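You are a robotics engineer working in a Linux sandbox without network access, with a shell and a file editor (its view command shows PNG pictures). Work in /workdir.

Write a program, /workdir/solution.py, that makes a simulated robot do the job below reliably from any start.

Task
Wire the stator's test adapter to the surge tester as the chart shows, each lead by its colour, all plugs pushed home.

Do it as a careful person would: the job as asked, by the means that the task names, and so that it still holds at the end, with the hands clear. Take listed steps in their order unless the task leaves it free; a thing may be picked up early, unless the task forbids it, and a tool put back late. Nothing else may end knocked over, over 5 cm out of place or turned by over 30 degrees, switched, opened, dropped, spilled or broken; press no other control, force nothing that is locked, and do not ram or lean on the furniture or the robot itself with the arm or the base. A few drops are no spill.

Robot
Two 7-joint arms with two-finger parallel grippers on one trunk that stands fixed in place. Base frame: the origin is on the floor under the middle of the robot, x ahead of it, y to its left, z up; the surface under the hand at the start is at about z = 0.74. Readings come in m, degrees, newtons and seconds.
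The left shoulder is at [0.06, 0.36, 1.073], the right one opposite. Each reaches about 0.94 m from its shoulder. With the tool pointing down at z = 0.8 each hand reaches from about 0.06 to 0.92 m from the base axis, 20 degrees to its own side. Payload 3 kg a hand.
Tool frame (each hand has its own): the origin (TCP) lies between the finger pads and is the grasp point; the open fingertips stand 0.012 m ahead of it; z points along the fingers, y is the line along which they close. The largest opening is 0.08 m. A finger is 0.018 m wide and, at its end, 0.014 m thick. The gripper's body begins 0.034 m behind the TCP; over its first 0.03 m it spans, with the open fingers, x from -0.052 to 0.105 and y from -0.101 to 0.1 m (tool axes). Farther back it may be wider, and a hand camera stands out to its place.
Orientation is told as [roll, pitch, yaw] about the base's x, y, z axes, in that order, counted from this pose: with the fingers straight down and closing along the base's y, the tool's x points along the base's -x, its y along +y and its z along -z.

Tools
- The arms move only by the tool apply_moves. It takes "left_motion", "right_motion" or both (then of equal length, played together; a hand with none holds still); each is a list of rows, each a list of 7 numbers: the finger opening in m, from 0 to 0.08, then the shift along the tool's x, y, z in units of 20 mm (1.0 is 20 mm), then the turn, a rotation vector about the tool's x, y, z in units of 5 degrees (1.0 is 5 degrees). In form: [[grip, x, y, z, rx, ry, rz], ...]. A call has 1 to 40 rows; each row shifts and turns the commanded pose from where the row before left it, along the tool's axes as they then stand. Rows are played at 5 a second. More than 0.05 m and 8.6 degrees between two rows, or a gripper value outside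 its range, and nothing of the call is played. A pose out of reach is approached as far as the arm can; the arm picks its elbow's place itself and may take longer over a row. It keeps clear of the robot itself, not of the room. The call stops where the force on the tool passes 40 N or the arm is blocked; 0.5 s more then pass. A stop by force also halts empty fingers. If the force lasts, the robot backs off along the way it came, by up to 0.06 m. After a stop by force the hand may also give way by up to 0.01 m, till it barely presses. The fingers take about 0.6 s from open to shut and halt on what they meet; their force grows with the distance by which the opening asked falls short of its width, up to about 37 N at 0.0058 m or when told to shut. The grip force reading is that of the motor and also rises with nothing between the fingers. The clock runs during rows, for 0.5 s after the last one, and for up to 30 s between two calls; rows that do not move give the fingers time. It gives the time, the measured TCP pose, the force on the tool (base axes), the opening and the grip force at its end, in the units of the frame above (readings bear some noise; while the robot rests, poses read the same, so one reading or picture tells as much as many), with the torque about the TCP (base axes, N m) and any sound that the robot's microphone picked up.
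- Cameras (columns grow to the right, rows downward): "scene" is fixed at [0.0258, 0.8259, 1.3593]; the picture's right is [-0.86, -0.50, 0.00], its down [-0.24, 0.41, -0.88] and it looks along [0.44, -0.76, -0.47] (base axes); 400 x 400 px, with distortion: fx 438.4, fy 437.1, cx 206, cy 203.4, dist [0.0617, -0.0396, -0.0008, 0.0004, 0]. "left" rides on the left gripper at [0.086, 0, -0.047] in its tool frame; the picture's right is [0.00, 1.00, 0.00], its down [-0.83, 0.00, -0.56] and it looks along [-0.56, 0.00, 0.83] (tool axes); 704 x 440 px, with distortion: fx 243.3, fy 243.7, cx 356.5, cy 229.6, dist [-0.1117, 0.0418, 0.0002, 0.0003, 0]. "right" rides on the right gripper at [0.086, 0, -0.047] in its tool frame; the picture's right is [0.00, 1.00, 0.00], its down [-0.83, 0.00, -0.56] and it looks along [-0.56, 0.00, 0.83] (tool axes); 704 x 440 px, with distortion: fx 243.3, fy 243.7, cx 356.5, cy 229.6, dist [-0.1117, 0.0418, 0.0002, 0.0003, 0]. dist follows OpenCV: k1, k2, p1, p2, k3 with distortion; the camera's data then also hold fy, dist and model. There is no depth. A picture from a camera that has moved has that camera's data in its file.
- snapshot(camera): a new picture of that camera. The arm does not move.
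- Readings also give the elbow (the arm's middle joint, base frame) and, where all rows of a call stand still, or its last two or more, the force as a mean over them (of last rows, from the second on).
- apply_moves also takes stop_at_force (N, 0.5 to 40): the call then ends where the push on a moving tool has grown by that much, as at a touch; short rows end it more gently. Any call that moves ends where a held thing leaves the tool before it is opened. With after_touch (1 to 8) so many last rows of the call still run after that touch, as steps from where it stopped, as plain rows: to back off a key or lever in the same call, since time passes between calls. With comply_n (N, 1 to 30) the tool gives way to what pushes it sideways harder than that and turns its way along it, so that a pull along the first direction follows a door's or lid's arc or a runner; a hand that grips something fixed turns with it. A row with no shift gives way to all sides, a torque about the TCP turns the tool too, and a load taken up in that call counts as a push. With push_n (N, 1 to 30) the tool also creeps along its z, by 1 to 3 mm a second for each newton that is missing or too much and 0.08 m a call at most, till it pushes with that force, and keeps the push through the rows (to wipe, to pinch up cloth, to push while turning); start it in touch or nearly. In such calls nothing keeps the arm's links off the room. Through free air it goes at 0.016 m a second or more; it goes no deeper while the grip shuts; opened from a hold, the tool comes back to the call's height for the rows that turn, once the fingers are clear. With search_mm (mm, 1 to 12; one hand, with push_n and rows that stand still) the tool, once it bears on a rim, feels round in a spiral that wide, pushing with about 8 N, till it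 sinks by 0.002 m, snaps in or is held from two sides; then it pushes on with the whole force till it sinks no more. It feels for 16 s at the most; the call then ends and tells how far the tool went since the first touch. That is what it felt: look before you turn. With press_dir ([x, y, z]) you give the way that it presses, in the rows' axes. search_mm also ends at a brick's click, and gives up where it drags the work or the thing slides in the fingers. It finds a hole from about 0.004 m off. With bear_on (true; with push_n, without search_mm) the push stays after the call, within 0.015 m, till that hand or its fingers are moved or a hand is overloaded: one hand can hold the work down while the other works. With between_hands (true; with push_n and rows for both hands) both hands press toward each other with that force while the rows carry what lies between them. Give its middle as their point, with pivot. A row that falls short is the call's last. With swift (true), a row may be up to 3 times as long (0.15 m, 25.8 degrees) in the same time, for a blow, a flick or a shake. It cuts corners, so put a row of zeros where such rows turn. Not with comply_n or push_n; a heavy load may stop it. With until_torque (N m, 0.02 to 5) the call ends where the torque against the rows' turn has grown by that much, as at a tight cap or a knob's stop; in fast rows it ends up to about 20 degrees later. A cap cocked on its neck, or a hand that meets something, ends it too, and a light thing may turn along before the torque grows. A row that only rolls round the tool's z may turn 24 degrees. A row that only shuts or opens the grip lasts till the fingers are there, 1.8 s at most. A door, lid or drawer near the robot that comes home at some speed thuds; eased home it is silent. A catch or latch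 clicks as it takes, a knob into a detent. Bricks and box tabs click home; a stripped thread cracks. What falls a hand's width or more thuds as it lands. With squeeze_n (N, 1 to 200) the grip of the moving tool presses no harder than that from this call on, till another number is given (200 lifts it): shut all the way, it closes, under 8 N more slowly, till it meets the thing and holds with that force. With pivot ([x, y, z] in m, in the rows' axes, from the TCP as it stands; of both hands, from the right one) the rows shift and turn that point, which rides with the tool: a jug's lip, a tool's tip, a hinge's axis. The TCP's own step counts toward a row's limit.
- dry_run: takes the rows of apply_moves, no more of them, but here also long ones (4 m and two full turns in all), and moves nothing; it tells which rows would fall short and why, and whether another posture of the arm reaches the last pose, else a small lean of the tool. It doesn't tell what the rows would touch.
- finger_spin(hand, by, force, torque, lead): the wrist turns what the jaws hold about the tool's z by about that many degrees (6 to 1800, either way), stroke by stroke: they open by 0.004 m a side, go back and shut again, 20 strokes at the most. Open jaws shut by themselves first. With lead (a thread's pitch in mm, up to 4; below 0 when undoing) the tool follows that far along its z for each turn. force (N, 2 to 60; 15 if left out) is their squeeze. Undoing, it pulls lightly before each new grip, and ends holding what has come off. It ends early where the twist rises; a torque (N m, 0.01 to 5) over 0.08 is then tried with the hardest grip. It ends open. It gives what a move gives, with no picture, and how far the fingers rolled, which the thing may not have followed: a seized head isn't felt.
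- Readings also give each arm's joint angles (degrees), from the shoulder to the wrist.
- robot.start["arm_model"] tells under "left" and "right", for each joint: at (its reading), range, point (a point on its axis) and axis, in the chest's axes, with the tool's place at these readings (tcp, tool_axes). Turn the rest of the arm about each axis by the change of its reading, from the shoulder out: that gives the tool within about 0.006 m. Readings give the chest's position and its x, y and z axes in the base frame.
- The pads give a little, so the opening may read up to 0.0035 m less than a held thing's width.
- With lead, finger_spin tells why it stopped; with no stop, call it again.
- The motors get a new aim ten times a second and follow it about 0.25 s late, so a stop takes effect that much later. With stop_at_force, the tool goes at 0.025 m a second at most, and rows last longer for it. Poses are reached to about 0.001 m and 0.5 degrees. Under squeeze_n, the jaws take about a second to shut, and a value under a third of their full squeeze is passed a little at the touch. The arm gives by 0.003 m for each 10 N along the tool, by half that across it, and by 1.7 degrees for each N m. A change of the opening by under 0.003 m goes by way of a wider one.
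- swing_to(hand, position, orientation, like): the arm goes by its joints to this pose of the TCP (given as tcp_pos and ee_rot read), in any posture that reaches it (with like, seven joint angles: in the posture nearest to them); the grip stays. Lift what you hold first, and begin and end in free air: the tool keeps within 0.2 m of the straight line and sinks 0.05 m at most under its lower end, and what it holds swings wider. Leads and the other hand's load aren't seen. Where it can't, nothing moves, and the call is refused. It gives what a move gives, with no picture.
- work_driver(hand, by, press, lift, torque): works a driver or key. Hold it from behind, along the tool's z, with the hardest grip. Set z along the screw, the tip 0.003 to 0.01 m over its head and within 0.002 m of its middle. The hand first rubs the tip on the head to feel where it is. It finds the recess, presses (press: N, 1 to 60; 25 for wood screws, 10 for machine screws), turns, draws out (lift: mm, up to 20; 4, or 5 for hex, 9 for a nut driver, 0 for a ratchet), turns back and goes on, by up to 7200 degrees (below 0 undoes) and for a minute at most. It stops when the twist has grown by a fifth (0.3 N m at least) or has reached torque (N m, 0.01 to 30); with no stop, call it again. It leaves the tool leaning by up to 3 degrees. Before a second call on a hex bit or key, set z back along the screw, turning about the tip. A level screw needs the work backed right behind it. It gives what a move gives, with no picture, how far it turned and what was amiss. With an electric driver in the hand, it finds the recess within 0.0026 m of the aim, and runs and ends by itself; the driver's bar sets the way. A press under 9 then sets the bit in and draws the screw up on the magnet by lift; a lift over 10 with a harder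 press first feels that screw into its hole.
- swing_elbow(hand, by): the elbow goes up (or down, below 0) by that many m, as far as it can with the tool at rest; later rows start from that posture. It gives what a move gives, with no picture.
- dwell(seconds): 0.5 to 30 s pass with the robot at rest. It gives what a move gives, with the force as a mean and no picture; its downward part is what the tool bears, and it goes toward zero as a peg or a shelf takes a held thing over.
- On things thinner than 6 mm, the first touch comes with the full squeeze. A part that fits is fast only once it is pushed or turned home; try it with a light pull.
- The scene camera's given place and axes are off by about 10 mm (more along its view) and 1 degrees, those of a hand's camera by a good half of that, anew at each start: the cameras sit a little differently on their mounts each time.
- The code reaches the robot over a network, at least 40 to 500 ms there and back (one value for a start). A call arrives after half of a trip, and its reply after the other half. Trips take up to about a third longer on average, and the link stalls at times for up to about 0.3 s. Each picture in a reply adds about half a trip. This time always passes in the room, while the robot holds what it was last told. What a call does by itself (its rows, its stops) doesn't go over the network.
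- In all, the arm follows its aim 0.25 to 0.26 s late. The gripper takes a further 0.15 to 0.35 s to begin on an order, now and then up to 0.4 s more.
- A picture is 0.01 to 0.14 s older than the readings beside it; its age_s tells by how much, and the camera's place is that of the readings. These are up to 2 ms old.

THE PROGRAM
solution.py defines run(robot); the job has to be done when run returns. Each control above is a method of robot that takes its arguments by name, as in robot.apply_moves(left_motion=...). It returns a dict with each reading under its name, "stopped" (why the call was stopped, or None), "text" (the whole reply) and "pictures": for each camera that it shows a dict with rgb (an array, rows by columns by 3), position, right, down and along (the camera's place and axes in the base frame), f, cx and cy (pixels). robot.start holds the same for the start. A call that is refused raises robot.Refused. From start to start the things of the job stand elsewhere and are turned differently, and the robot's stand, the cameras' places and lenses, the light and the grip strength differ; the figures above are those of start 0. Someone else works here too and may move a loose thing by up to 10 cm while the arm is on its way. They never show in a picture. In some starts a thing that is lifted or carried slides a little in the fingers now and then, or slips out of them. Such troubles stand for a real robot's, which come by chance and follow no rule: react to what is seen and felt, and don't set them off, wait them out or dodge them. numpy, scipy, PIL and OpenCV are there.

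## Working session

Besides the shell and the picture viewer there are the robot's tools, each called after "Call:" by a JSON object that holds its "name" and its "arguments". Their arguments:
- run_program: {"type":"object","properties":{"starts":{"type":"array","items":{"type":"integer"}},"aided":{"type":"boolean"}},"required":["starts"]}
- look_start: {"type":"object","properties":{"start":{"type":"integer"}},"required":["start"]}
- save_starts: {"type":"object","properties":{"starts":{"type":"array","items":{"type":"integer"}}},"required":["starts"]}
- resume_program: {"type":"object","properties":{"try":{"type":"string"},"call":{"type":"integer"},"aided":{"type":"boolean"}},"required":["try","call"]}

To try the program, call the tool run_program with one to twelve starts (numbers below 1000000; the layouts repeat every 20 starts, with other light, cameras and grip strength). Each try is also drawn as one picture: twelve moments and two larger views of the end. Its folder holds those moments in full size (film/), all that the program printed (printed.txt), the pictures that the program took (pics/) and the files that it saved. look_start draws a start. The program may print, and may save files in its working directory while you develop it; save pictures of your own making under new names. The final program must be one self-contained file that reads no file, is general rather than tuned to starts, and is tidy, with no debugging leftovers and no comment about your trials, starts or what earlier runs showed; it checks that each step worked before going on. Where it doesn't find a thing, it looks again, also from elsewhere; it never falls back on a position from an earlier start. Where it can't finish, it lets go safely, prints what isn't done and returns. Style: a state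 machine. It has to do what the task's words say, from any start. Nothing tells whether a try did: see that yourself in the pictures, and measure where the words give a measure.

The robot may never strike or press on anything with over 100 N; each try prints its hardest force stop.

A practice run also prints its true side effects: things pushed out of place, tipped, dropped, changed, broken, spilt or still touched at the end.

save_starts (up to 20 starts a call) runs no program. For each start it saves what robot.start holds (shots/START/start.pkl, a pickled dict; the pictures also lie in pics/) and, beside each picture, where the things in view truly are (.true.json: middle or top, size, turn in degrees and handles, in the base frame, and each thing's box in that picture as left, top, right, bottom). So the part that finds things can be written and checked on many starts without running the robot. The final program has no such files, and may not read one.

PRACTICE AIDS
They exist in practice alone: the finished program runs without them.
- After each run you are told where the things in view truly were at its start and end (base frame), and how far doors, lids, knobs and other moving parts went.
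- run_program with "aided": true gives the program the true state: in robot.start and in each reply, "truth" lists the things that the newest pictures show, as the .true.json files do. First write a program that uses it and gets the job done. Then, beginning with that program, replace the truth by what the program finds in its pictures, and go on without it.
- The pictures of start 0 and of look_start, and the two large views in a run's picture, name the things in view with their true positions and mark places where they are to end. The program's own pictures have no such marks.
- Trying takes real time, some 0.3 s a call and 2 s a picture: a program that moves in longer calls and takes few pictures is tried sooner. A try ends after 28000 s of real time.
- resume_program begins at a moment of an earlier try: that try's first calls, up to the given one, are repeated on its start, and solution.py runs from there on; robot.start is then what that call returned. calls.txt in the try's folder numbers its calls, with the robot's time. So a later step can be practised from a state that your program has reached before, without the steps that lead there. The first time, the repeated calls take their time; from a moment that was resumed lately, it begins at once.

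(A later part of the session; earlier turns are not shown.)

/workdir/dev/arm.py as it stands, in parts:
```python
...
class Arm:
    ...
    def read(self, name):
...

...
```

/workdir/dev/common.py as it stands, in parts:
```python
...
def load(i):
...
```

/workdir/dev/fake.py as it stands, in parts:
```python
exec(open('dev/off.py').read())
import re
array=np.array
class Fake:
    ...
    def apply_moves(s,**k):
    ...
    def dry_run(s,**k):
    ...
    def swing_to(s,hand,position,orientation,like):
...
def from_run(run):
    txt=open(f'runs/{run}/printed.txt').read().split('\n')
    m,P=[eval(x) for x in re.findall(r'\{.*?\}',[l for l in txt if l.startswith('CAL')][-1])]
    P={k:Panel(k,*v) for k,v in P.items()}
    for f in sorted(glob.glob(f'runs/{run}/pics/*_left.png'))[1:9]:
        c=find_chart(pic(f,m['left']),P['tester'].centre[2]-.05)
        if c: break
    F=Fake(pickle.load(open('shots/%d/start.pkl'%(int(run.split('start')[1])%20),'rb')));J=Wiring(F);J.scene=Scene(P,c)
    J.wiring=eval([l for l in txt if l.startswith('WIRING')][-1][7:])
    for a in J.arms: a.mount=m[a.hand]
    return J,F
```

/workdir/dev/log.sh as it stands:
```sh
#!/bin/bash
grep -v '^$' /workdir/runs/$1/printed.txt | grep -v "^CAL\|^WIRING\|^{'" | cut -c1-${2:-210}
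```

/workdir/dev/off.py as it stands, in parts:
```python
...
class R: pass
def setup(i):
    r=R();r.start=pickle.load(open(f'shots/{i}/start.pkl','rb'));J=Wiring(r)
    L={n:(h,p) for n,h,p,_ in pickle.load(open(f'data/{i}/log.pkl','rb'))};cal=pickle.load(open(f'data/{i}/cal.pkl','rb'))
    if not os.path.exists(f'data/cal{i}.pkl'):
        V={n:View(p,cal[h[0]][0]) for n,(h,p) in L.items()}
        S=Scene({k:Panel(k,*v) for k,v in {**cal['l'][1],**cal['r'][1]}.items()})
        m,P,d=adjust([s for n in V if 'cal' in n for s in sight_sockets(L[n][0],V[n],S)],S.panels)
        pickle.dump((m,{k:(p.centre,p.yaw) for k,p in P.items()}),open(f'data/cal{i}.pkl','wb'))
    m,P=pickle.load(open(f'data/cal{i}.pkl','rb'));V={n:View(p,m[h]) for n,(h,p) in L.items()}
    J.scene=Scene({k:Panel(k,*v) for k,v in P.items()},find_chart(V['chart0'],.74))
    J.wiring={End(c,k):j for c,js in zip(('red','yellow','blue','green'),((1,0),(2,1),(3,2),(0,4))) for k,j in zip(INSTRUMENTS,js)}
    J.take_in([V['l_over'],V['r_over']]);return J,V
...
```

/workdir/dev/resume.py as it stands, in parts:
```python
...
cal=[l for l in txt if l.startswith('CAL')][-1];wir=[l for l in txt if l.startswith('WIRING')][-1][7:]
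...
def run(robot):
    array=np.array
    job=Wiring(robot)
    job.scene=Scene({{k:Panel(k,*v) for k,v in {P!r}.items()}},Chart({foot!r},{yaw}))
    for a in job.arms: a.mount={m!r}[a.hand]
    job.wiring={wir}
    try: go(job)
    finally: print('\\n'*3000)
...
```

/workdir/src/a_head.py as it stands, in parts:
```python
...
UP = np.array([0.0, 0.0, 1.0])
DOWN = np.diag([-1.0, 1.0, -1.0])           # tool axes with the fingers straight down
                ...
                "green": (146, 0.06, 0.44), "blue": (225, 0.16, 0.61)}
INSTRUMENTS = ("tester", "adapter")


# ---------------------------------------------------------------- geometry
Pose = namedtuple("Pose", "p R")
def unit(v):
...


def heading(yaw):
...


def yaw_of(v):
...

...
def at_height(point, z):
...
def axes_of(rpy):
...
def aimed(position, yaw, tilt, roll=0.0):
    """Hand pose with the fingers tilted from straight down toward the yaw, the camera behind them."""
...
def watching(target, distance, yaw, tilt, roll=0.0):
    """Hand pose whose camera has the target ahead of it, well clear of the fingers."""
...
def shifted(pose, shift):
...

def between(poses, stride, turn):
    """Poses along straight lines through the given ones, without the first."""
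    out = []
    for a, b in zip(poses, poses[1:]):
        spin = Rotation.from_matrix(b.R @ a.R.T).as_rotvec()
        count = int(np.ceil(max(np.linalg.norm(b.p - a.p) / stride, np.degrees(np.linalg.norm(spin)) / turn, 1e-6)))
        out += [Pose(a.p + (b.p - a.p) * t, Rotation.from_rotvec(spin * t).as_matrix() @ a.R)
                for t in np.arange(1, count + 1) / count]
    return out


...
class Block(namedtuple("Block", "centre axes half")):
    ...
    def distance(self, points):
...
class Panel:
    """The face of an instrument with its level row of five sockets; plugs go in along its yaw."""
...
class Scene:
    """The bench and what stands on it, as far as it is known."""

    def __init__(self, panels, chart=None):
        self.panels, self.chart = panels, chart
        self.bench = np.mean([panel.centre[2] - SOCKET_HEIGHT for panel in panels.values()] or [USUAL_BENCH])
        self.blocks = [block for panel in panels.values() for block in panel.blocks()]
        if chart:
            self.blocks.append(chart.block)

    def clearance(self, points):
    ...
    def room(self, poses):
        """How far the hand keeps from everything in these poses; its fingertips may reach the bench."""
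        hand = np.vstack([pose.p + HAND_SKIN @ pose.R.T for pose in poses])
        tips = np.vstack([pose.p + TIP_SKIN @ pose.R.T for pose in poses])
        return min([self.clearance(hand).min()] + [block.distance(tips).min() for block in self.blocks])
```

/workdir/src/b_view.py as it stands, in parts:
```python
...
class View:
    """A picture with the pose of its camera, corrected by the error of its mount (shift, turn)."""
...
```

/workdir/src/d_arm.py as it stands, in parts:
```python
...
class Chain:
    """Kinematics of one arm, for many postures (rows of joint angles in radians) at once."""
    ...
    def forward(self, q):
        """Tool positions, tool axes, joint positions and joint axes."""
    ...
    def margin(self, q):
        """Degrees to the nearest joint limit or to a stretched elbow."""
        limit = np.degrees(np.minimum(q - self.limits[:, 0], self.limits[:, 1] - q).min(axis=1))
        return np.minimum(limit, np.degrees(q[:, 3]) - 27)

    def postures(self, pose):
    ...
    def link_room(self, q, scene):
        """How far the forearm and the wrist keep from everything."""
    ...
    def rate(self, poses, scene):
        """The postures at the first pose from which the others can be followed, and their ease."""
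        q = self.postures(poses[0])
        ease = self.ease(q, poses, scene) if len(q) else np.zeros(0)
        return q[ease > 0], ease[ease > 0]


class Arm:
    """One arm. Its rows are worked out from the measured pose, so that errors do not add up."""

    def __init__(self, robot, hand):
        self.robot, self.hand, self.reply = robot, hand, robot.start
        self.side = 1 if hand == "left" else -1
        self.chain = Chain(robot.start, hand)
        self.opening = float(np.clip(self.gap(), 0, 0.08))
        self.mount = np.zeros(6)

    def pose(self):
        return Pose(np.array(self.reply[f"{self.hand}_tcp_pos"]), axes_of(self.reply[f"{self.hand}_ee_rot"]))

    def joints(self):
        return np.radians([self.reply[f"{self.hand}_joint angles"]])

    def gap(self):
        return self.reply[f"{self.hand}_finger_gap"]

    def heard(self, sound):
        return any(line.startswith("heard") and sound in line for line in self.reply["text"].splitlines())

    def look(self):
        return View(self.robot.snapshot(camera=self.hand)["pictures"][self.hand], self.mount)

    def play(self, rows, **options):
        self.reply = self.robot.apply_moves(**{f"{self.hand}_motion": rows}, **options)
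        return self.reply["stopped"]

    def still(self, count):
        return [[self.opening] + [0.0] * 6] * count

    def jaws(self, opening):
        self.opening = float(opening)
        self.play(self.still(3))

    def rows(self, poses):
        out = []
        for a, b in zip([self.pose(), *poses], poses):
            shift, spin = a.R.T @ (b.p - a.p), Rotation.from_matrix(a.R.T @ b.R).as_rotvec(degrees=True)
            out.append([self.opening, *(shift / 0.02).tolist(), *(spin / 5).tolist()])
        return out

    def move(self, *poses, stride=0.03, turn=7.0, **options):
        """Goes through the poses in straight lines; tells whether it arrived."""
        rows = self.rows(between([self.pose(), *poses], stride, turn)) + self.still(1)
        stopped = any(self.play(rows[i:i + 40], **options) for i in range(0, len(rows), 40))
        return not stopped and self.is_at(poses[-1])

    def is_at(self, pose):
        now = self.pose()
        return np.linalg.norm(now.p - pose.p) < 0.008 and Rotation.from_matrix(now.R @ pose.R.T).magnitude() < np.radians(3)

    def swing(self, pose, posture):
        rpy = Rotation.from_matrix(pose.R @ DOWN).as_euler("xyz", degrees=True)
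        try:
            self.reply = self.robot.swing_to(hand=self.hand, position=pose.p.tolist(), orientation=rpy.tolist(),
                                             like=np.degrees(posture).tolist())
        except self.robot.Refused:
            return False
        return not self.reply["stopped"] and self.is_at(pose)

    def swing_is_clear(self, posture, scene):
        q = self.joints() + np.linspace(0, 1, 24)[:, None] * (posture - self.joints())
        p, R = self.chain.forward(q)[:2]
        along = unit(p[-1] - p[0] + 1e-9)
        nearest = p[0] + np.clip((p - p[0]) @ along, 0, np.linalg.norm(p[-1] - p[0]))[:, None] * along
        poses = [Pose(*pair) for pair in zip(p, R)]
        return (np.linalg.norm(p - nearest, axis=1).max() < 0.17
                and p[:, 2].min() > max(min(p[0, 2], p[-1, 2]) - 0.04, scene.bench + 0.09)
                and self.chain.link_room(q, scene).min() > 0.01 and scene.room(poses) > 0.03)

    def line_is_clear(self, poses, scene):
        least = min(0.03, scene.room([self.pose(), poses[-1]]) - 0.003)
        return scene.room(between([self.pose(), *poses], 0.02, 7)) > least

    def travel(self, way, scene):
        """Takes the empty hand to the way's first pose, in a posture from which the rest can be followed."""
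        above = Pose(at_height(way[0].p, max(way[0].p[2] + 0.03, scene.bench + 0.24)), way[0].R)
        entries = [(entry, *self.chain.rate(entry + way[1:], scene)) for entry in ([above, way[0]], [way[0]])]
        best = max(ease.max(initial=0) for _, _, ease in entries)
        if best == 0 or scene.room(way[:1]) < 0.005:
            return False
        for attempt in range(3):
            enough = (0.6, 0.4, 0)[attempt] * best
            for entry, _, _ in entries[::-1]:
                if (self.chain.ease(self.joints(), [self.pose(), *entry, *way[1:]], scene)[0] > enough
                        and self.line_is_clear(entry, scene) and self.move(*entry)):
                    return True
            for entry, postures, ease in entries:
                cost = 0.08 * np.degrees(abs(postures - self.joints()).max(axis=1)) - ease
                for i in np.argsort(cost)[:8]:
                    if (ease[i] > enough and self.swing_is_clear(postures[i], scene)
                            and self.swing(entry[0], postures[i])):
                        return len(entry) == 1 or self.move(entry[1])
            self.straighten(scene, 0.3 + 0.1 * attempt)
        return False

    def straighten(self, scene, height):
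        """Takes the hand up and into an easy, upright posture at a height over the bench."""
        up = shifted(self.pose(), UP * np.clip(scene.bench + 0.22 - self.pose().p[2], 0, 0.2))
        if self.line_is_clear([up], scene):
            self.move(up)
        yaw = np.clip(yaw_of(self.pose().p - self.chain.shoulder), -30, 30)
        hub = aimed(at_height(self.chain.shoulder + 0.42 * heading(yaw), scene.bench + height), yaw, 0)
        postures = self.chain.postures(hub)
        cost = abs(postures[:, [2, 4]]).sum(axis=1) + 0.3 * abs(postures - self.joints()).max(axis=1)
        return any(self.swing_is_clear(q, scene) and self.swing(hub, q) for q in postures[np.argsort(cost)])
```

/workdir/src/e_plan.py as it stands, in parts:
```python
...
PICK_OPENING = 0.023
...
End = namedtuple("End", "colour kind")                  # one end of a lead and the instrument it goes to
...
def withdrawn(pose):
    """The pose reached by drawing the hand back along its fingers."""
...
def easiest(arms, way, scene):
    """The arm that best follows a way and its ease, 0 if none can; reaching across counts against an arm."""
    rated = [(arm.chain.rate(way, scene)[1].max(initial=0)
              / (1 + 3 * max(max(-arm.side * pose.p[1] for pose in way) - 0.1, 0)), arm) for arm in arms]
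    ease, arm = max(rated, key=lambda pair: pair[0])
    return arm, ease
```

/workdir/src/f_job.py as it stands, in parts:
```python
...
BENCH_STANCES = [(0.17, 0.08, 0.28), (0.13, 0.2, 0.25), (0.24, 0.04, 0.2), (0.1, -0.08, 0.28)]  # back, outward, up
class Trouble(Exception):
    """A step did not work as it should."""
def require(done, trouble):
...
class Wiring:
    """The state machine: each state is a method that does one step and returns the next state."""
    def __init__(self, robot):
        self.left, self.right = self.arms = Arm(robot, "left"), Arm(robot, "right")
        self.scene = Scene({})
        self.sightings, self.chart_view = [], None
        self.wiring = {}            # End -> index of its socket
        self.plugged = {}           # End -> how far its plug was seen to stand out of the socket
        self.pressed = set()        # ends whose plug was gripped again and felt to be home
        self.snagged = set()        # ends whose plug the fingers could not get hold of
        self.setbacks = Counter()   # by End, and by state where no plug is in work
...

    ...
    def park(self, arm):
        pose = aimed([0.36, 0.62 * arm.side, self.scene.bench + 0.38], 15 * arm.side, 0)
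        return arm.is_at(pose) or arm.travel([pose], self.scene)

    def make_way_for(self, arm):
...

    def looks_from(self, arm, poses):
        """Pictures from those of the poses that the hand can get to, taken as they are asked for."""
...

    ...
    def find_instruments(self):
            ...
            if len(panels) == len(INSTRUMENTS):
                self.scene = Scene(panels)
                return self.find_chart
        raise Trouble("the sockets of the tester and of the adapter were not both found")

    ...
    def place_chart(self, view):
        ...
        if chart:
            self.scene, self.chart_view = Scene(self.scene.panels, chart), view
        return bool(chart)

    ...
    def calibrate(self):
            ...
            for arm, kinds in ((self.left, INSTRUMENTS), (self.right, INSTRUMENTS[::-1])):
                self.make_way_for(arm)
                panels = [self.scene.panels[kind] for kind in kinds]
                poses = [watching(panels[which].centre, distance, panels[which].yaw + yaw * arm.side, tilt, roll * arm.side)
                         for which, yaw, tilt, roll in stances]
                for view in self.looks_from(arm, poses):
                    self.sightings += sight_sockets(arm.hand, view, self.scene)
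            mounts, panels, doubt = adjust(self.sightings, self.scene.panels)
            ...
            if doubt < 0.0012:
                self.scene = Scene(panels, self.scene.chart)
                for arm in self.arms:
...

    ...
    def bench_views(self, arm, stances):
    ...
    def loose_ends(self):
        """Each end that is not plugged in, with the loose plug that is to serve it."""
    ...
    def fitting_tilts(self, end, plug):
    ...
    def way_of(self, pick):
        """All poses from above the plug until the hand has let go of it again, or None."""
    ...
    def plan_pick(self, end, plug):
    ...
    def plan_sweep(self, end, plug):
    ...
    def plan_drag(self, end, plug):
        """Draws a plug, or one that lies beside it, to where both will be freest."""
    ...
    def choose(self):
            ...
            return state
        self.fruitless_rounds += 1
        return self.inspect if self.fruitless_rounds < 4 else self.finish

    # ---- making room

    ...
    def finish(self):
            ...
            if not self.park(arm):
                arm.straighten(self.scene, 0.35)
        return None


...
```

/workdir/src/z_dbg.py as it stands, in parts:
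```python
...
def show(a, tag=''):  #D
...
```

```bash
cd /workdir && mkdir -p bak && cp -r src bak/src_016 && python3 - <<'EOF'
import re
def sub(path, old, new, count=1):
    s=open(path).read()
    assert s.count(old)>=1, (path, old)
    if count==1: assert s.count(old)==1, (path, old, s.count(old))
    open(path,'w').write(s.replace(old,new))

sub('src/a_head.py','''    def __init__(self, panels, chart=None):
        self.panels, self.chart = panels, chart
''','''    def __init__(self):
        self.set_up({}, None)

    def set_up(self, panels, chart):
        self.panels, self.chart = panels, chart
''')
sub('src/a_head.py','''        return min([self.clearance(hand).min()] + [block.distance(tips).min() for block in self.blocks])
''','''        return min([self.clearance(hand).min()] + [block.distance(tips).min() for block in self.blocks])

    def paced(self, poses, stride, turn):
        """Like between(), but in the shorter steps the less room the hand has."""
        legs = [poses[0], *between(poses, STRIDE, TURN)]
        shares = [np.clip(self.room(leg) / STRIDE, 0.15, 1) for leg in zip(legs, legs[1:])]
        return [pose for *leg, share in zip(legs, legs[1:], shares)
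                for pose in between(leg, min(stride, share * STRIDE), min(turn, share * TURN))]
''')
sub('src/a_head.py','''INSTRUMENTS = ("tester", "adapter")
''','''INSTRUMENTS = ("tester", "adapter")
STRIDE, TURN = 0.03, 7.0                    # the most that a hand moves in one row
''')
sub('src/a_head.py','''def between(poses, stride, turn):''','''def are_alike(a, b):
    return np.linalg.norm(a.p - b.p) < 0.008 and Rotation.from_matrix(a.R @ b.R.T).magnitude() < np.radians(3)


def between(poses, stride, turn):''')
sub('src/a_head.py','''np.degrees(np.linalg.norm(spin)) / turn, 1e-6)))''','''np.degrees(np.linalg.norm(spin)) / turn, 0.01) - 1e-6))''')

s=open('src/d_arm.py').read()
s=s[:s.index('class Arm:')]+'''class Arm:
    """One arm. Its rows are worked out from the measured pose, so that errors do not add up."""

    def __init__(self, robot, hand, scene):
        self.robot, self.hand, self.scene, self.reply = robot, hand, scene, robot.start
        self.side = 1 if hand == "left" else -1
        self.chain = Chain(robot.start, hand)
        self.opening = float(np.clip(self.gap(), 0, 0.08))
        self.mount = np.zeros(6)
        self.dead_ends = []         # poses at the bench that this arm failed to get to

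    def pose(self):
        return Pose(np.array(self.reply[f"{self.hand}_tcp_pos"]), axes_of(self.reply[f"{self.hand}_ee_rot"]))

    def joints(self):
        return np.radians([self.reply[f"{self.hand}_joint angles"]])

    def gap(self):
        return self.reply[f"{self.hand}_finger_gap"]

    def heard(self, sound):
        return any(line.startswith("heard") and sound in line for line in self.reply["text"].splitlines())

    def look(self):
        return View(self.robot.snapshot(camera=self.hand)["pictures"][self.hand], self.mount)

    def play(self, rows, **options):
        self.reply = self.robot.apply_moves(**{f"{self.hand}_motion": rows}, **options)
        if self.reply['stopped'] and not options: show(self, 'STOPPED')  #D
        return self.reply["stopped"]

    def still(self, count):
        return [[self.opening] + [0.0] * 6] * count

    def jaws(self, opening):
        self.opening = float(opening)
        self.play(self.still(3))

    def rows(self, poses):
        out = []
        for a, b in zip([self.pose(), *poses], poses):
            shift, spin = a.R.T @ (b.p - a.p), Rotation.from_matrix(a.R.T @ b.R).as_rotvec(degrees=True)
            out.append([self.opening, *(shift / 0.02).tolist(), *(spin / 5).tolist()])
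        return out

    def move(self, *poses, stride=STRIDE, turn=TURN, **options):
        """Goes through the poses in straight lines; tells whether it arrived."""
        rows = self.rows(self.scene.paced([self.pose(), *poses], stride, turn)) + self.still(1)
        stopped = any(self.play(rows[i:i + 40], **options) for i in range(0, len(rows), 40))
        return not stopped and are_alike(self.pose(), poses[-1])

    def can_follow(self, poses):
        """Whether the robot itself finds these poses in reach from the present posture."""
        rows = self.rows(between([self.pose(), *poses], 0.1, 30))
        text = self.robot.dry_run(**{f"{self.hand}_motion": rows[:40]})["text"]
        if "every row is in reach" not in text: print('    DRY', self.hand, np.degrees(self.joints()[0]).round(), len(rows), text[:300].replace('\\n', ' | '))  #D
        return "every row is in reach" in text

    def line_is_clear(self, poses):
        least = min(0.03, self.scene.room([self.pose(), poses[-1]]) - 0.003)
        return self.scene.room(between([self.pose(), *poses], 0.02, 7)) > least

    def swing(self, pose, posture):
        rpy = Rotation.from_matrix(pose.R @ DOWN).as_euler("xyz", degrees=True)
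        try:
            self.reply = self.robot.swing_to(hand=self.hand, position=pose.p.tolist(), orientation=rpy.tolist(),
                                             like=np.degrees(posture).tolist())
        except self.robot.Refused as e:  #D
            print('    REFUSED', self.hand, np.degrees(self.joints()[0]).round(), np.degrees(posture).round(), str(e)[:200]); return False  #D
        except self.robot.Refused:
            return False
        if self.reply['stopped']: show(self, 'SWING STOPPED')  #D
        return not self.reply["stopped"] and are_alike(self.pose(), pose)

    def swing_over(self, pose, posture, detour):
        """Swings to the pose if that is clear, or, with a detour, by way of a posture from which it is."""
        start = self.joints()[0]
        if self.chain.swing_is_clear(start, posture, self.scene):
            return self.swing(pose, posture)
        for via in self.chain.halfway(start, posture, self.scene) if detour else []:
            if self.chain.swing_is_clear(start, via, self.scene) and self.chain.swing_is_clear(via, posture, self.scene):
                print('    via', self.hand, np.degrees(start).round(), np.degrees(via).round(), np.degrees(posture).round())  #D
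                return self.swing(self.chain.tool_at(via), via) and self.swing_over(pose, posture, False)
        return False

    def travel(self, way):
        """Takes the empty hand to the way's first pose, in a posture from which the rest can be followed."""
        above = Pose(at_height(way[0].p, max(way[0].p[2] + 0.03, self.scene.bench + 0.24)), way[0].R)
        entries = [(entry, *self.chain.rate(entry + way[1:], self.scene)) for entry in ([above, way[0]], [way[0]])]
        best = max(ease.max(initial=0) for _, _, ease in entries)
        if best == 0 or self.scene.room(way[:1]) < 0.005:
            return False
        for attempt, share in enumerate((0.6, 0.6, 0.3, 0)):
            if attempt == 1:
                self.rise()
            elif attempt > 1:
                self.straighten(0.1 + 0.1 * attempt)
            for entry, _, _ in entries[::-1]:
                if (self.chain.ease(self.joints(), [self.pose(), *entry, *way[1:]], self.scene)[0] > share * best
                        and self.line_is_clear(entry) and self.can_follow(entry + way[1:]) and self.move(*entry)):
                    return True
            for entry, postures, ease in entries:
                cost = 0.08 * np.degrees(abs(postures - self.joints()).max(axis=1)) - ease
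                for i in np.argsort(cost)[:8]:
                    if (ease[i] > share * best and self.swing_over(entry[0], postures[i], attempt > 0)
                            and self.can_follow(entry + way[1:]) and (len(entry) == 1 or self.move(entry[1]))):
                        return True
        return False

    def rise(self):
        """Takes a low hand up into free air, away from its shoulder if it cannot go straight up."""
        now = self.pose()
        lift = self.scene.bench + 0.22 - now.p[2]
        outward, inward = heading(yaw_of(now.p - self.chain.shoulder)), -heading(0)
        for aside in (0 * UP, 0.05 * outward, 0.1 * outward, 0.05 * inward) if lift > 0.02 else ():
            up = shifted(now, lift * UP + aside)
            if self.line_is_clear([up]) and self.can_follow([up]):
                self.move(up)
                break

    def straighten(self, height):
        """Takes the hand up and into an easy, upright posture at a height over the bench."""
        self.rise()
        yaw = np.clip(yaw_of(self.pose().p - self.chain.shoulder), -30, 30)
        hub = aimed(at_height(self.chain.shoulder + 0.42 * heading(yaw), self.scene.bench + height), yaw, 0)
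        postures = self.chain.postures(hub)
        cost = abs(postures[:, [2, 4]]).sum(axis=1) + 0.3 * abs(postures - self.joints()).max(axis=1)
        return any(self.swing_over(hub, posture, True) for posture in postures[np.argsort(cost)[:12]])


'''
open('src/d_arm.py','w').write(s)
sub('src/d_arm.py','''        """Degrees to the nearest joint limit or to a stretched elbow."""
        limit = np.degrees(np.minimum(q - self.limits[:, 0], self.limits[:, 1] - q).min(axis=1))
        return np.minimum(limit, np.degrees(q[:, 3]) - 27)
''','''        """Degrees to the nearest joint limit, to a stretched elbow or to one folded against the upper arm."""
        limit = np.degrees(np.minimum(q - self.limits[:, 0], self.limits[:, 1] - q).min(axis=1))
        return np.min([limit, np.degrees(q[:, 3]) - 27, 164 - np.degrees(q[:, 3])], axis=0)
''')
sub('src/d_arm.py','''        return q[ease > 0], ease[ease > 0]
''','''        return q[ease > 0], ease[ease > 0]

    def tool_at(self, posture):
        return Pose(*(part[0] for part in self.forward(posture[None])[:2]))

    def swing_is_clear(self, start, goal, scene):
        """Whether the joints may turn evenly from one posture to another."""
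        q = np.linspace(start, goal, 24)
        p, R = self.forward(q)[:2]
        along = unit(p[-1] - p[0] + 1e-9)
        nearest = p[0] + np.clip((p - p[0]) @ along, 0, np.linalg.norm(p[-1] - p[0]))[:, None] * along
        return (np.linalg.norm(p - nearest, axis=1).max() < 0.17
                and p[:, 2].min() > max(min(p[0, 2], p[-1, 2]) - 0.04, scene.bench + 0.09)
                and self.link_room(q, scene).min() > 0.01 and scene.room([Pose(*pair) for pair in zip(p, R)]) > 0.03)

    def halfway(self, start, goal, scene):
        """Postures about halfway between two others with the hand high over the bench, nearest first."""
        spread = np.random.default_rng(0).normal(0, 0.3, (300, 7))
        q = (start + goal) / 2 + spread[np.argsort(np.linalg.norm(spread, axis=1))]
        p = self.forward(q)[0]
        return q[(self.margin(q) > 10) & (p[:, 2] > scene.bench + 0.24) & (p[:, 0] > 0.3)][:25]
''')

f='src/f_job.py'
sub(f,'''        self.left, self.right = self.arms = Arm(robot, "left"), Arm(robot, "right")
        self.scene = Scene({})
''','''        self.scene = Scene()
        self.left, self.right = self.arms = Arm(robot, "left", self.scene), Arm(robot, "right", self.scene)
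''')
sub(f,'arm.is_at(pose) or arm.travel([pose], self.scene)','are_alike(arm.pose(), pose) or arm.travel([pose])')
sub(f,'arm.travel([pose], self.scene)','arm.travel([pose])')
sub(f,'self.scene = Scene(panels)\n','self.scene.set_up(panels, None)\n')
sub(f,'''            self.scene, self.chart_view = Scene(self.scene.panels, chart), view
''','''            self.scene.set_up(self.scene.panels, chart)
            self.chart_view = view
''')
sub(f,'self.scene = Scene(panels, self.scene.chart)','self.scene.set_up(panels, self.scene.chart)')
sub(f,'''        self.make_way_for(arm)
        arm.opening = 0.0
        require(arm.travel(way, self.scene) and arm.move(shifted(way[1], 0.017 * UP)), "no way to the lead")
''','''        self.set_out(way, 0.0)
        require(arm.move(shifted(way[1], 0.017 * UP)), "no way down to the lead")
''')
sub(f,'''        self.make_way_for(arm)
        arm.opening = PICK_OPENING
        require(arm.travel(self.way_of(self.task), self.scene), "no way to the plug")
''','''        self.set_out(self.way_of(self.task), PICK_OPENING)
''')
sub(f,'''        self.make_way_for(arm)
        arm.opening, self.grip_high = PICK_OPENING, 0.0
        require(arm.travel([withdrawn(grip), grip, seat], self.scene)
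                and arm.move(shifted(grip, -0.02 * grip.R[:, 2]))
                and arm.move(grip, stride=0.003, stop_at_force=5), "no way to the plug in its socket")
''','''        self.set_out([withdrawn(grip), grip, seat], PICK_OPENING)
        self.grip_high = 0.0
        require(arm.move(shifted(grip, -0.02 * grip.R[:, 2])) and arm.move(grip, stride=0.003, stop_at_force=5),
                "no way to the plug in its socket")
''')
sub(f,'''    def looks_from(self, arm, poses):''','''    def set_out(self, way, opening):
        """Takes the task's hand to where a way begins."""
        arm = self.task.arm
        self.make_way_for(arm)
        arm.opening = opening
        if not arm.travel(way):
            arm.dead_ends.append(way[1])
            raise Trouble(f"the {arm.hand} hand cannot get there")

    def looks_from(self, arm, poses):''')
sub(f,'arm.straighten(self.scene, 0.35)','arm.straighten(0.35)')
sub(f,'''        self.fruitless_rounds += 1
''','''        self.fruitless_rounds += 1
        for arm in self.arms:
            arm.dead_ends.clear()
''')
sub('src/e_plan.py','''    rated = [(arm.chain.rate(way, scene)[1].max(initial=0)
              / (1 + 3 * max(max(-arm.side * pose.p[1] for pose in way) - 0.1, 0)), arm) for arm in arms]
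    ease, arm = max(rated, key=lambda pair: pair[0])
    return arm, ease
''','''    def ease(arm):
        if any(are_alike(way[1], pose) for pose in arm.dead_ends):
            return 0
        across = max(-arm.side * pose.p[1] for pose in way)
        return arm.chain.rate(way, scene)[1].max(initial=0) / (1 + 3 * max(across - 0.1, 0))

    return max(((arm, ease(arm)) for arm in arms), key=lambda pair: pair[1])
''')
# dev helpers
sub('dev/off.py',"S=Scene({k:Panel(k,*v) for k,v in {**cal['l'][1],**cal['r'][1]}.items()})","S=Scene();S.set_up({k:Panel(k,*v) for k,v in {**cal['l'][1],**cal['r'][1]}.items()},None)")
sub('dev/off.py',"J.scene=Scene({k","J.scene.set_up({k")
sub('dev/off.py',"def setup(i):\n    r=R();r.start=pickle.load(open(f'shots/{i}/start.pkl','rb'));J=Wiring(r)","def setup(i,mk=None):\n    r=R();r.start=pickle.load(open(f'shots/{i}/start.pkl','rb'))\n    if mk: r=mk(r.start)\n    J=Wiring(r)")
sub('dev/fake.py',"J.scene=Scene(P,c)","J.scene.set_up(P,c)")
sub('dev/resume.py',"job.scene=Scene({{","job.scene.set_up({{")
EOF
./build.sh && grep -n "is_at\|Scene(" src/*.py; dev/log.sh 016_start30 170 | grep -v "^    close\|carried" | head -70
```

```text
src/f_job.py:20:        self.scene = Scene()
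SURVEY 1 68.4 r(0.609 -0.460 -98 0.02) y(0.570 0.303 96 0.02) g(0.464 0.231 96 0.02) g(0.501 -0.505 -88 0.02) b(0.429 0.109 107 0.02) b(0.548 -0.512 -84 0.02) r(0.674 0.1
    rt:0.67/0/0 ra:0.74/0/1 yt:0.77/0/0 bt:0.83/0/1 ba:0.87/0/3 ya:0.93/50/0 gt:1.32/0/1 ga:1.34/0/3
SWEEP right red tester [ 0.663  -0.056   0.7565] [ 0.5342 -0.0556  0.7554]
SURVEY 2 97.7 r(0.642 0.122 37 0.01) g(0.464 0.231 96 0.02) y(0.571 0.302 92 0.02) g(0.501 -0.505 -88 0.02) r(0.614 -0.449 -92 0.02) b(0.430 0.109 107 0.02) b(0.548 -0.51
    rt:0.70/0/0 ra:0.78/0/0 yt:0.80/0/0 bt:0.83/0/1 ba:0.87/0/3 ya:0.98/58/0 gt:1.32/0/1 ga:1.34/0/3
SWEEP right red tester [0.597  0.0719 0.7564] [0.5346 0.0721 0.7554]
    touched r 111.5 [0.5971, 0.0728, 0.7592] [-0.1, -30.1, -0.1] F [0.3, 0.0, 0.9] gap 0.0 stopped in row 10 (right hand): FORCE 
SURVEY 3 125.5 g(0.502 -0.505 -88 0.01) r(0.614 -0.449 -92 0.02) g(0.464 0.231 96 0.02) y(0.574 0.305 78 0.02) b(0.548 -0.512 -84 0.02) b(0.430 0.109 107 0.03) r(0.560 0.
    yt:0.81/0/1 bt:0.83/0/1 ra:0.83/0/0 ba:0.87/0/3 ya:0.98/55/0 rt:0.99/95/1 gt:1.32/0/1 ga:1.34/0/3
SWEEP right red adapter [ 0.625  -0.369   0.7564] [ 0.5331 -0.3687  0.7554]
SURVEY 4 153.0 y(0.558 -0.308 -98 0.01) g(0.464 0.231 96 0.02) r(0.540 -0.456 -103 0.02) y(0.574 0.305 78 0.02) g(0.501 -0.505 -88 0.02) b(0.430 0.109 107 0.02) r(0.560 0
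    yt:0.81/0/1 bt:0.83/0/1 ya:0.86/22/3 ba:0.88/0/3 ra:1.00/40/3 rt:1.00/107/1 gt:1.32/0/1 ga:1.34/0/3
PICK left yellow tester 28
Trouble in approach: no way to the plug
SURVEY 5 171.6 y(0.558 -0.308 -98 0.01) r(0.540 -0.456 -103 0.01) g(0.501 -0.505 -88 0.02) g(0.464 0.231 96 0.02) y(0.574 0.305 78 0.02) b(0.430 0.108 107 0.02) r(0.560 0
    bt:0.83/0/1 ya:0.84/18/3 ba:0.88/0/3 yt:0.96/0/1 ra:1.00/41/3 rt:1.00/94/1 gt:1.32/0/1 ga:1.34/0/3
PICK right blue tester 28
    shut r 188.6 [0.4351, 0.0824, 0.7565] [0.0, -28.1, 107.0] F [-0.8, -0.4, -0.6] gap 0.0122  
    pushed short -1.9 r 204.1 [0.6583, 0.0197, 0.8002] [0.0, -27.5, -0.2] F [-1.4, 0.2, -0.1] gap 0.0122 stopped in row 25 (right hand): FORCE ['heard: snap']
    OUT tester b -0.7
SURVEY 6 218.9 y(0.558 -0.308 -98 0.01) y(0.574 0.305 78 0.02) g(0.464 0.231 96 0.02) g(0.501 -0.505 -88 0.02) r(0.540 -0.455 -104 0.02) r(0.560 0.143 65 0.02) b(0.537 -0
    ba:0.72/9/3BB ya:0.83/16/3 yt:0.96/0/1 rt:1.00/105/1 ra:1.03/49/3 gt:1.32/0/1 ga:1.37/5/3B
DRAG right blue adapter [ 0.5069 -0.4898  0.7678] [ 0.4749 -0.4907  0.7678]
    touched r 231.8 [0.507, -0.4866, 0.768] [-0.1, -27.8, 1.9] F [0.5, -0.3, 0.3] gap 0.0001 stopped in row 15 (right hand): FORCE 
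SURVEY 7 245.7 y(0.558 -0.308 -97 0.01) g(0.478 -0.505 -89 0.02) g(0.464 0.231 96 0.02) y(0.574 0.305 78 0.02) r(0.540 -0.455 -104 0.02) r(0.560 0.144 65 0.02) b(0.537 -0
    ba:0.69/2/3B ya:0.84/18/3 yt:0.96/0/1 rt:1.00/94/1 ra:1.03/47/3 gt:1.33/0/1 ga:1.35/0/3
DRAG right blue adapter [ 0.5376 -0.4393  0.7678] [ 0.5686 -0.4473  0.7678]
    touched r 261.7 [0.5396, -0.4376, 0.768] [-0.1, -28.1, 165.7] F [-1.3, 0.8, -0.8] gap 0.0001 stopped in row 13 (right hand): FORCE 
SURVEY 8 277.3 y(0.559 -0.309 -97 0.01) g(0.464 0.231 96 0.02) r(0.556 -0.459 -104 0.02) g(0.478 -0.505 -89 0.02) y(0.574 0.305 78 0.02) b(0.537 -0.500 -80 0.02) r(0.560 
    ba:0.70/5/3B ya:0.80/7/3 ra:0.83/0/2 yt:0.96/0/1 rt:1.00/103/1 gt:1.33/0/1 ga:1.35/0/3
DRAG right blue adapter [ 0.5538 -0.443   0.7678] [ 0.5849 -0.4507  0.7678]
    touched r 293.6 [0.5546, -0.4433, 0.768] [0.1, -27.9, 166.0] F [-0.1, 0.0, 0.6] gap 0.0001 stopped in row 14 (right hand): FORCE 
SURVEY 9 309.2 y(0.558 -0.310 -95 0.01) g(0.478 -0.505 -89 0.01) y(0.574 0.305 78 0.02) r(0.585 -0.464 -93 0.02) g(0.464 0.231 96 0.02) b(0.537 -0.500 -80 0.02) r(0.559 0
    ba:0.68/0/3 ya:0.82/12/3 ra:0.83/0/1 yt:0.96/0/1 rt:1.00/110/1 gt:1.33/0/1 ga:1.35/0/3
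PICK right blue adapter 20
    shut r 324.6 [0.532, -0.47, 0.7566] [0.0, -20.0, -81.0] F [0.2, 0.4, 0.2] gap 0.012  
    pushed short 1.5 r 340.2 [0.6551, -0.2648, 0.8] [-0.2, -19.8, -0.3] F [-1.2, 0.5, -0.1] gap 0.012 stopped in row 18 (right hand): FORCE ['heard: snap']
    OUT adapter b -0.3
SURVEY 10 353.7 r(0.585 -0.464 -93 0.01) g(0.478 -0.505 -90 0.02) g(0.464 0.231 96 0.02) y(0.575 0.305 78 0.02) y(0.561 -0.311 -95 0.02) r(0.560 0.144 65 0.02)
    ra:0.84/0/1 yt:0.96/0/1 rt:1.00/96/1 ya:1.01/92/3 gt:1.33/0/1 ga:1.35/0/3
PICK right red adapter 10
    shut r 370.2 [0.5859, -0.4343, 0.7543] [0.0, -9.9, -93.9] F [-1.0, -0.3, -0.6] gap 0.0121  
    pushed short 1.4 r 385.4 [0.6555, -0.1745, 0.7982] [0.1, -10.2, -0.4] F [-1.3, -0.2, 1.1] gap 0.012 stopped in row 22 (right hand): FORCE ['heard: snap']
    OUT adapter r -0.1
SURVEY 11 398.2 r(0.567 0.140 82 0.01) g(0.478 -0.505 -90 0.02) y(0.574 0.305 77 0.02) g(0.464 0.231 96 0.02) y(0.558 -0.316 -77 0.02)
    rt:0.84/55/1 ya:0.91/33/3 yt:0.97/0/1 gt:1.33/0/1 ga:1.35/0/3
PICK left red tester 28
    touched l 419.1 [0.5598, 0.1144, 0.7586] [0.0, -28.0, 81.8] F [-0.3, -0.4, 1.4] gap 0.0233 stopped in row 14 (left hand): FORCE 
    shut l 421.9 [0.5597, 0.1144, 0.7588] [0.0, -28.0, 81.9] F [-0.6, 0.2, 0.7] gap 0.0119  
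    pushed short 1.7 l 436.0 [0.655, 0.1099, 0.8029] [0.4, -27.6, -0.3] F [-3.2, 1.1, -1.0] gap 0.0119 stopped in row 21 (left hand): FORCE ['heard: snap']
    OUT tester r 0.0
SURVEY 12 444.5 g(0.478 -0.505 -90 0.02) g(0.464 0.231 96 0.02) y(0.556 -0.315 -77 0.02) y(0.574 0.305 77 0.02)
    ya:0.78/0/3 yt:0.97/0/1 gt:1.33/0/1 ga:1.35/0/3
PICK right yellow adapter 20
    shut r 465.9 [0.5516, -0.2866, 0.7564] [0.0, -19.8, -76.6] F [0.2, 0.5, 0.3] gap 0.0124  
    pushed short 2.3 r 480.0 [0.6545, -0.2198, 0.7997] [0.1, -20.2, -0.3] F [-1.6, -0.2, -0.8] gap 0.0124 stopped in row 20 (right hand): FORCE ['heard: snap']
    OUT adapter y -0.0
SURVEY 13 493.3 g(0.464 0.231 96 0.02) g(0.478 -0.505 -90 0.02) y(0.570 0.289 80 0.02)
    yt:0.83/0/1 gt:1.33/0/1 ga:1.35/0/3
PICK left yellow tester 28
    shut l 510.4 [0.5653, 0.2597, 0.7555] [-0.2, -28.1, 81.1] F [0.5, -0.2, 0.5] gap 0.0124  
    pushed short 5.7 l 525.5 [0.6509, 0.065, 0.798] [0.3, -27.8, -0.1] F [2.1, 0.3, -1.5] gap 0.0123 stopped in row 16 (left hand): FORCE 
    OUT tester y 3.4
    OUT tester y 3.4
SURVEY 14 536.3 g(0.467 0.233 82 0.02) g(0.478 -0.505 -90 0.02)
PRESS left yellow tester
    shut l 552.6 [0.6553, 0.0664, 0.8005] [-0.3, -28.2, -0.4] F [0.5, -2.3, 1.7] gap 0.0121  
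    pushed short -2.1 l 555.0 [0.6587, 0.0656, 0.8008] [0.0, -27.8, -0.3] F [-2.1, -1.8, 1.0] gap 0.0121 stopped in row 8 (left hand): FORCE ['heard: snap']
    OUT tester y 0.6
SURVEY 15 563.3 g(0.466 0.233 82 0.02) g(0.478 -0.505 -90 0.02)
```

```bash
cd /workdir && nproc && cat > dev/t30.py <<'EOF'
import sys
exec(open('dev/fake.py').read())
Arm.look=lambda s:1
def one(i):
    J,V=setup(i,Fake);F=J.left.robot;out=[];t0=time.time()
    def sv():
        for a in J.arms:
            if not J.bench_views(a,BENCH_STANCES[:1]): out.append('NOSURVEY'+a.hand)
    sv()
    for e,p in sorted(J.loose_ends(),key=J.urgency):
        for pl in (J.plan_pick(e,p) if J.fitting_tilts(e,p) else J.plan_sweep(e,p), J.plan_drag(e,p)):
            if not pl: continue
            st,J.task=pl;way=J.way_of(J.task) if isinstance(J.task,Pick) else J.task.way
            F.log=[];t=time.time()
            try:
                J.set_out(way,0.0);n=''.join(x[0] for x in F.log)
                ok=J.task.arm.move(*way[1:])
                if not ok: n+='FOLLOWFAIL'
                if isinstance(J.task,Pick):
                    panel=J.scene.panels[e.kind];mid=panel.sockets[J.wiring[e]]
                    poses = [watching(mid + side * panel.right, distance, panel.yaw, tilt) for side, distance, tilt in ((-0.04, 0.23, -8), (0.05, 0.23, 4))]
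                    k=len(list(J.looks_from(J.task.arm,poses)))
                    if k<2: n+='EXAM%d'%k
            except Trouble as x: n='FAIL'
            out.append(f'{e.colour[0]}{e.kind[0]}-{st.__name__[0]}{J.task.arm.hand[0].upper()}:{n}')
            sv()
    return f'{i} '+' '.join(out)+' t%.0f'%(time.time()-t0)
import multiprocessing as mp
with mp.Pool(4) as P:
    for r in P.imap(one,range(20)): print(r,flush=True)
EOF
OMP_NUM_THREADS=1 timeout 570 python3 dev/t30.py 2>&1 | cut -c1-330
```

```text
2
0 ya-sR:mSm ya-dR:mm ra-sL:mm ra-dR:mSm rt-aR:mSm rt-dR:mm ba-aL:mmEXAM1 ba-dL:mm bt-aR:mSm bt-dR:mSSm yt-aR:mm yt-dR:mSm gt-aR:mm gt-dL:mm ga-aR:mSm ga-dR:mSm t35
1 rt-sL:mm ra-sR:mSm ba-aR:mSm ba-dR:mm yt-sL:mSm bt-sL:mm bt-dL:mm ya-sR:mm ya-dR:mm ga-aR:mm ga-dL:mSSm gt-aL:mSm gt-dL:mSm t24
2 rt-sR:mm rt-dL:mSm ya-aR:mm ya-dR:mm bt-aR:mm bt-dL:mm ba-aR:mm ba-dR:mm yt-aR:mm yt-dL:mm ra-aR:mm ra-dR:mm gt-aR:mm gt-dL:mm ga-aR:mm ga-dR:Smm t35
3 rt-sR:mm rt-dL:mSm ra-sR:mSm ra-dR:mm yt-aR:mm yt-dR:mm ya-sR:mm ya-dR:mSm ba-aL:mm ba-dL:mSSm bt-aR:mSm bt-dR:mm ga-aR:mSm ga-dR:mSm gt-aR:mSSmEXAM1 gt-dL:mm t31
4 yt-sL:mSm yt-dR:mSm rt-sL:mSm rt-dR:mSm ya-aR:mSm ya-dR:mSm ra-sR:mm ra-dR:mm bt-aR:mm bt-dR:mSm ba-sR:mm ba-dR:mm gt-aR:mm gt-dL:mSm ga-aR:mm ga-dR:mS t34
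5 rt-sR:mSm ra-sR:mSm ra-dR:mm yt-aL:mSm yt-dL:mm ba-aL:mmEXAM1 ba-dL:mm bt-aR:mSSm bt-dL:mm ya-sL:mm ya-dR:SSmSm ga-dL:mm gt-aR:mSm gt-dR:mm t30
6 ra-sL:mm ra-dR:mSm rt-sR:mSm rt-dL:mSm ba-aR:mSm ba-dR:mSSm bt-aL:mm bt-dR:mm yt-aR:mm yt-dL:mSm ya-aL:mm ya-dL:mm gt-aR:mm gt-dR:mSm ga-aR:mSS ga-dR:mm t34
7 rt-aL:mSm rt-dL:mm yt-aL:mSm yt-dR:mSm ba-aR:mm ba-dR:mSm ya-aR:mm ya-dR:mSm bt-aR:mm bt-dL:mm ra-sL:mm ra-dR:mm gt-aR:mSm gt-dL:mSm ga-aR:mS ga-dR:mS t35
8 ra-sR:mSm ra-dR:mm rt-sL:mSm rt-dL:mm bt-aR:mm bt-dR:mSm ba-aR:mm ba-dR:mSm ya-aR:mSm ya-dL:mSSm yt-aL:mSm yt-dL:mSm gt-aR:mm gt-dL:mm ga-aR:mSS ga-dR:mS t35
9 rt-sR:mSm rt-dL:mSm ra-sR:mSm ra-dR:mSm ya-aR:mSSm ya-dL:mSSm yt-aR:mm yt-dL:mm ba-aL:mmEXAM1 ba-dL:mm bt-aR:mm bt-dL:mm gt-aR:mSm gt-dR:mSm ga-aR:FAIL ga-dR:mS t32
10 rt-sR:mm ra-aR:mm ra-dR:mSm yt-sL:mSm yt-dL:mm bt-aR:mm bt-dR:mm ba-aR:mm ba-dR:mSm ya-sR:mm ya-dR:mm gt-aL:mm gt-dL:mm ga-aR:mm ga-dR:mm t31
11 rt-sR:mm ya-sL:mm ya-dR:mSm yt-aR:mSm yt-dR:mSm ra-aR:mSm ra-dR:mm ba-aL:mmEXAM1 bt-aR:mm bt-dR:mSm ga-aR:mSS gt-aR:mSSm gt-dL:mSm t31
12 rt-sR:mSm ra-sR:mSm ra-dR:mSm ya-aL:mm ya-dL:mm yt-aR:mSSm yt-dL:mm ba-aR:mS ba-dR:mm bt-aR:mSm bt-dR:mm ga-dR:mSSm gt-aR:mSm gt-dL:mSm t33
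13 rt-sR:mSm rt-dR:mm ya-aR:mSm ya-dL:mm ra-aR:mm ra-dR:mm yt-aR:mSSm yt-dR:mm ba-aL:mmEXAM1 ba-dL:mm bt-aR:mSm bt-dL:mSm ga-aR:mSSm ga-dR:mSSm gt-aR:mm gt-dL:mm t37
14 rt-sL:mm ra-sR:mSm ra-dR:mm ya-aR:mm ya-dR:mSm yt-aL:mSm yt-dL:mSm ba-aR:mSm ba-dR:mSSm bt-aL:mm bt-dL:mm gt-aR:mSSm gt-dR:mm ga-aR:mS ga-dR:mm t31
15 yt-sR:mSm ya-aR:mm ya-dR:mSm rt-sR:mSSm rt-dL:mSm ba-aR:mSm ba-dR:mSm bt-aL:mSm bt-dR:mm ra-aR:mSSm ra-dR:mSm ga-aR:mSS ga-dR:mm gt-aR:mm gt-dL:mSm t35
16 rt-sR:mSm ra-aR:mSm ra-dR:mm yt-aL:mSm yt-dL:mS bt-aR:mSm bt-dL:mm ba-aL:mSSm ba-dR:mSm ya-aR:mm ya-dL:mm ga-aL:mm ga-dL:mSm gt-aR:mSSmEXAM1 gt-dL:mSm t34
17 rt-sR:mm ra-sR:mm ra-dR:mm yt-sL:mm yt-dL:mm ya-aR:mSm ya-dR:mm ba-aR:mSm ba-dR:mm bt-aR:mm bt-dL:mm gt-aR:mm gt-dR:mm ga-aR:mm ga-dR:mSm t31
18 rt-sL:mSm rt-dL:mm yt-aR:mm yt-dR:mSm ra-aR:mm ba-aR:mm ba-dL:mm ya-aR:mm ya-dR:mSm bt-aL:mm bt-dL:mSm gt-aL:mm gt-dL:mSm ga-sR:mm ga-dR:mm t28
19 rt-sR:mSm rt-dL:mSm ra-sL:mSm ya-sL:mm ya-dR:mSm yt-aL:mm yt-dL:mm bt-aR:mSm bt-dR:mm ba-aR:mS ba-dR:mm gt-aR:mm gt-dR:mm t27
    via left [-60. -41.  73. 133.  40.  78. -11.] [ 5. 11. 41. 92. -5. 64. 26.] [ 65.  52.   2.  58. -30.  60.  74.]
    via left [-60. -40.  82. 125.  43.  79.  -0.] [ 3.  8. 47. 93. -6. 64. 34.] [ 62.  46.   6.  68. -35.  58.  81.]
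    via right [-82. -47.  69. 138.  40.  78. -39.] [-27. -10.  23. 138.  84.  24. -58.] [ 23.  18. -30. 144. 149. -22. -65.]
    via right [ 73. -57. -63. 146. -44.  84.  41.] [ 58.  -8. -16. 120. -28.  51.  -6.] [ 39.  31.  23. 100.   8.  28. -41.]
    via right [ 126.   40. -128.  148.   30.   73.  -24.] [  99.  -19. -118.  129.   -4.  118.  -84.] [  60.  -88.  -69.  155.  -49.  117. -131.]
    via left [-64. -68.  67. 142.  53.  94. -29.] [ -5.  -6.  47. 104.  12.  65. -29.] [ 49.  45.  19.  73.  -8.  45. -17.]
    via left [ 67.  70. -38.  30.  33.  83.  49.] [ 4.  6. 16. 81. 31. 86.  4.] [-64. -67.  63. 139.  51.  98. -29.]
    via right [-59. -59.  66. 143.  49.  88. -25.] [  7.   1.  40.  99.  18.  59. -30.] [ 70.  51.   6.  63.   7.  39. -24.]
   no view right [0.5481 0.2948 0.9314]
    via right [-77. -73.  66. 145.  53.  96. -46.] [ -6. -42.  10. 142.  81.  30. -94.] [  62.  -22.  -53.  147.  129.  -26. -131.]
    via right [-79. -76.  66. 144.  55.  99. -47.] [-20. -25.  18. 144.  90.  35. -59.] [ 35.  15. -37. 151. 146. -20. -58.]
    via right [-85. -69.  70. 136.  55.  95. -44.] [ -6. -41.  10. 138.  78.  29. -91.] [  69.  -24.  -58.  147.  123.  -29. -125.]
    via right [  97.   64. -110.  137.   52.   91.  -42.] [ 91.  25. -83. 126.  58.  61. -58.] [ 95.  24. -38. 113.  53.  33. -67.]
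    via right [103.  61. -70.  96.  49.  43.  24.] [ 70.  41. -47.  68.  35.  65.  30.] [47. 60. -6. 37. 11. 89. 43.]
    via left [-69. -63.  73. 131.  55.  93. -22.] [ 6. -5. 35. 99.  6. 69. 22.] [ 77.  43. -12.  74. -22.  55.  79.]
    via right [-80. -71.  71. 135.  57.  97. -39.] [-24. -12.  56. 111.  16.  60. -45.] [ 29.  37.  35.  94.  -3.  32. -40.]
   no view right [0.5984 0.2449 0.9302]
   no view left [ 0.5204 -0.3153  0.9193]
    via right [ 73. -57. -63. 146. -44.  84.  41.] [ 61.  -7. -18. 118. -28.  51.  -4.] [ 45.  33.  19.  96.   8.  28. -37.]
    via left [-64.  70. 108. 136. -53.  90.  75.] [-38.  18.  78. 119. -19.  79.  25.] [-51. -30.   8. 136.   4.  73. -30.]
    via right [ 73. -57. -63. 146. -44.  84.  41.] [100.  11. -79. 125.  -2.  61.  53.] [ 116.   74. -104.  151.   53.   71.   58.]
    via left [-56. -62.  71. 136.  55.  92. -14.] [ 6. -2. 40. 97.  1. 72. 28.] [ 65.  47.   2.  65. -32.  60.  82.]
   no view left [ 0.5201 -0.3147  0.9207]
    via right [-79. -75.  66. 144.  55.  98. -47.] [-21. -16.  52. 117.  17.  59. -49.] [ 33.  34.  30.  97.   1.  29. -38.]
   no view left [ 0.5206 -0.3156  0.9199]
    via right [ 73. -58. -63. 146. -44.  84.  41.] [  93.    2. -104.  139.    3.  103.   40.] [ 109.   85. -104.  156.   63.   76.   39.]
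    via right [  99.   81. -114.  144.   57.  103.  -50.] [ 67.   9. -80. 137. 100.  37. -99.] [  55.  -28.  -50.  151.  131.  -27. -141.]
   no view left [ 0.5202 -0.3153  0.9204]
    via right [ 73. -58. -63. 146. -44.  84.  41.] [ 44.   2.   5. 114. -43.  77. -39.] [  12.   52.   66.   89.  -21.   78. -106.]
   no view left [ 0.5198 -0.3141  0.9198]
    via right [-79. -76.  66. 144.  55.  99. -47.] [-21. -22.  25. 138.  95.  30. -57.] [ 33.  21. -23. 138. 156. -29. -55.]
    DRY right [ 42.  12. -31. 149.  60.   2. -46.] 1 would fall short
    via right [ 105.   68. -115.  145.   51.   92.  -43.] [ 93.  34. -88. 121.  60.  67. -59.] [ 92.  38. -42.  95.  59.  43. -68.]
    via right [ 71. -55. -62. 147. -42.  82.  40.] [ 69.  -4. -32. 113. -45.  58.  50.] [ 62.  36. -10.  87. -28.  43.  73.]
    via right [-123.   40.  128.  148.  -29.   72.   28.] [-115.   -9.   86.  128.   20.   70.   59.] [-66. -67.  79. 143.  47.  72.  74.]
    via right [-79. -76.  66. 144.  55.  99. -47.] [-22. -23.  25. 139.  95.  30. -57.] [ 31.  20. -24. 140. 155. -28. -55.]
```

```bash
cd /workdir && cat > dev/t31.py <<'EOF'
exec(open('dev/fake.py').read())
Arm.look=lambda s:1
J,V=setup(9,Fake);F=J.left.robot
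for a in J.arms: J.bench_views(a,BENCH_STANCES[:1])
e,p=[x for x in J.loose_ends() if x[0]==End('green','adapter')][0]
print(p)
st,J.task=J.plan_pick(e,p);way=J.way_of(J.task);a=J.task.arm;print(a.hand,J.task.tilt,way[0].p)
above = Pose(at_height(way[0].p, max(way[0].p[2] + 0.03, J.scene.bench + 0.24)), way[0].R)
for entry in ([above, way[0]], [way[0]]):
    q,ease=a.chain.rate(entry+way[1:],J.scene);print(np.degrees(q).round(),ease)
print(np.degrees(a.joints()))
F.log=[];print(a.travel(way),F.log)
EOF
python3 dev/t31.py
```

```text
Plug(colour='green', p=array([ 0.3889, -0.5179,  0.7472]), yaw=np.float64(-87.8497583170253), doubt=0.009283119413081086)
right 20 [ 0.3879 -0.4899  0.8457]
[] []
[[ 91.  66. -79. 160.  82.  45.  27.]] [17.3606]
[[  4.1956 -24.626   -1.842  149.9533  -0.337   64.6497   2.8414]]
False ['S', 'S']
```

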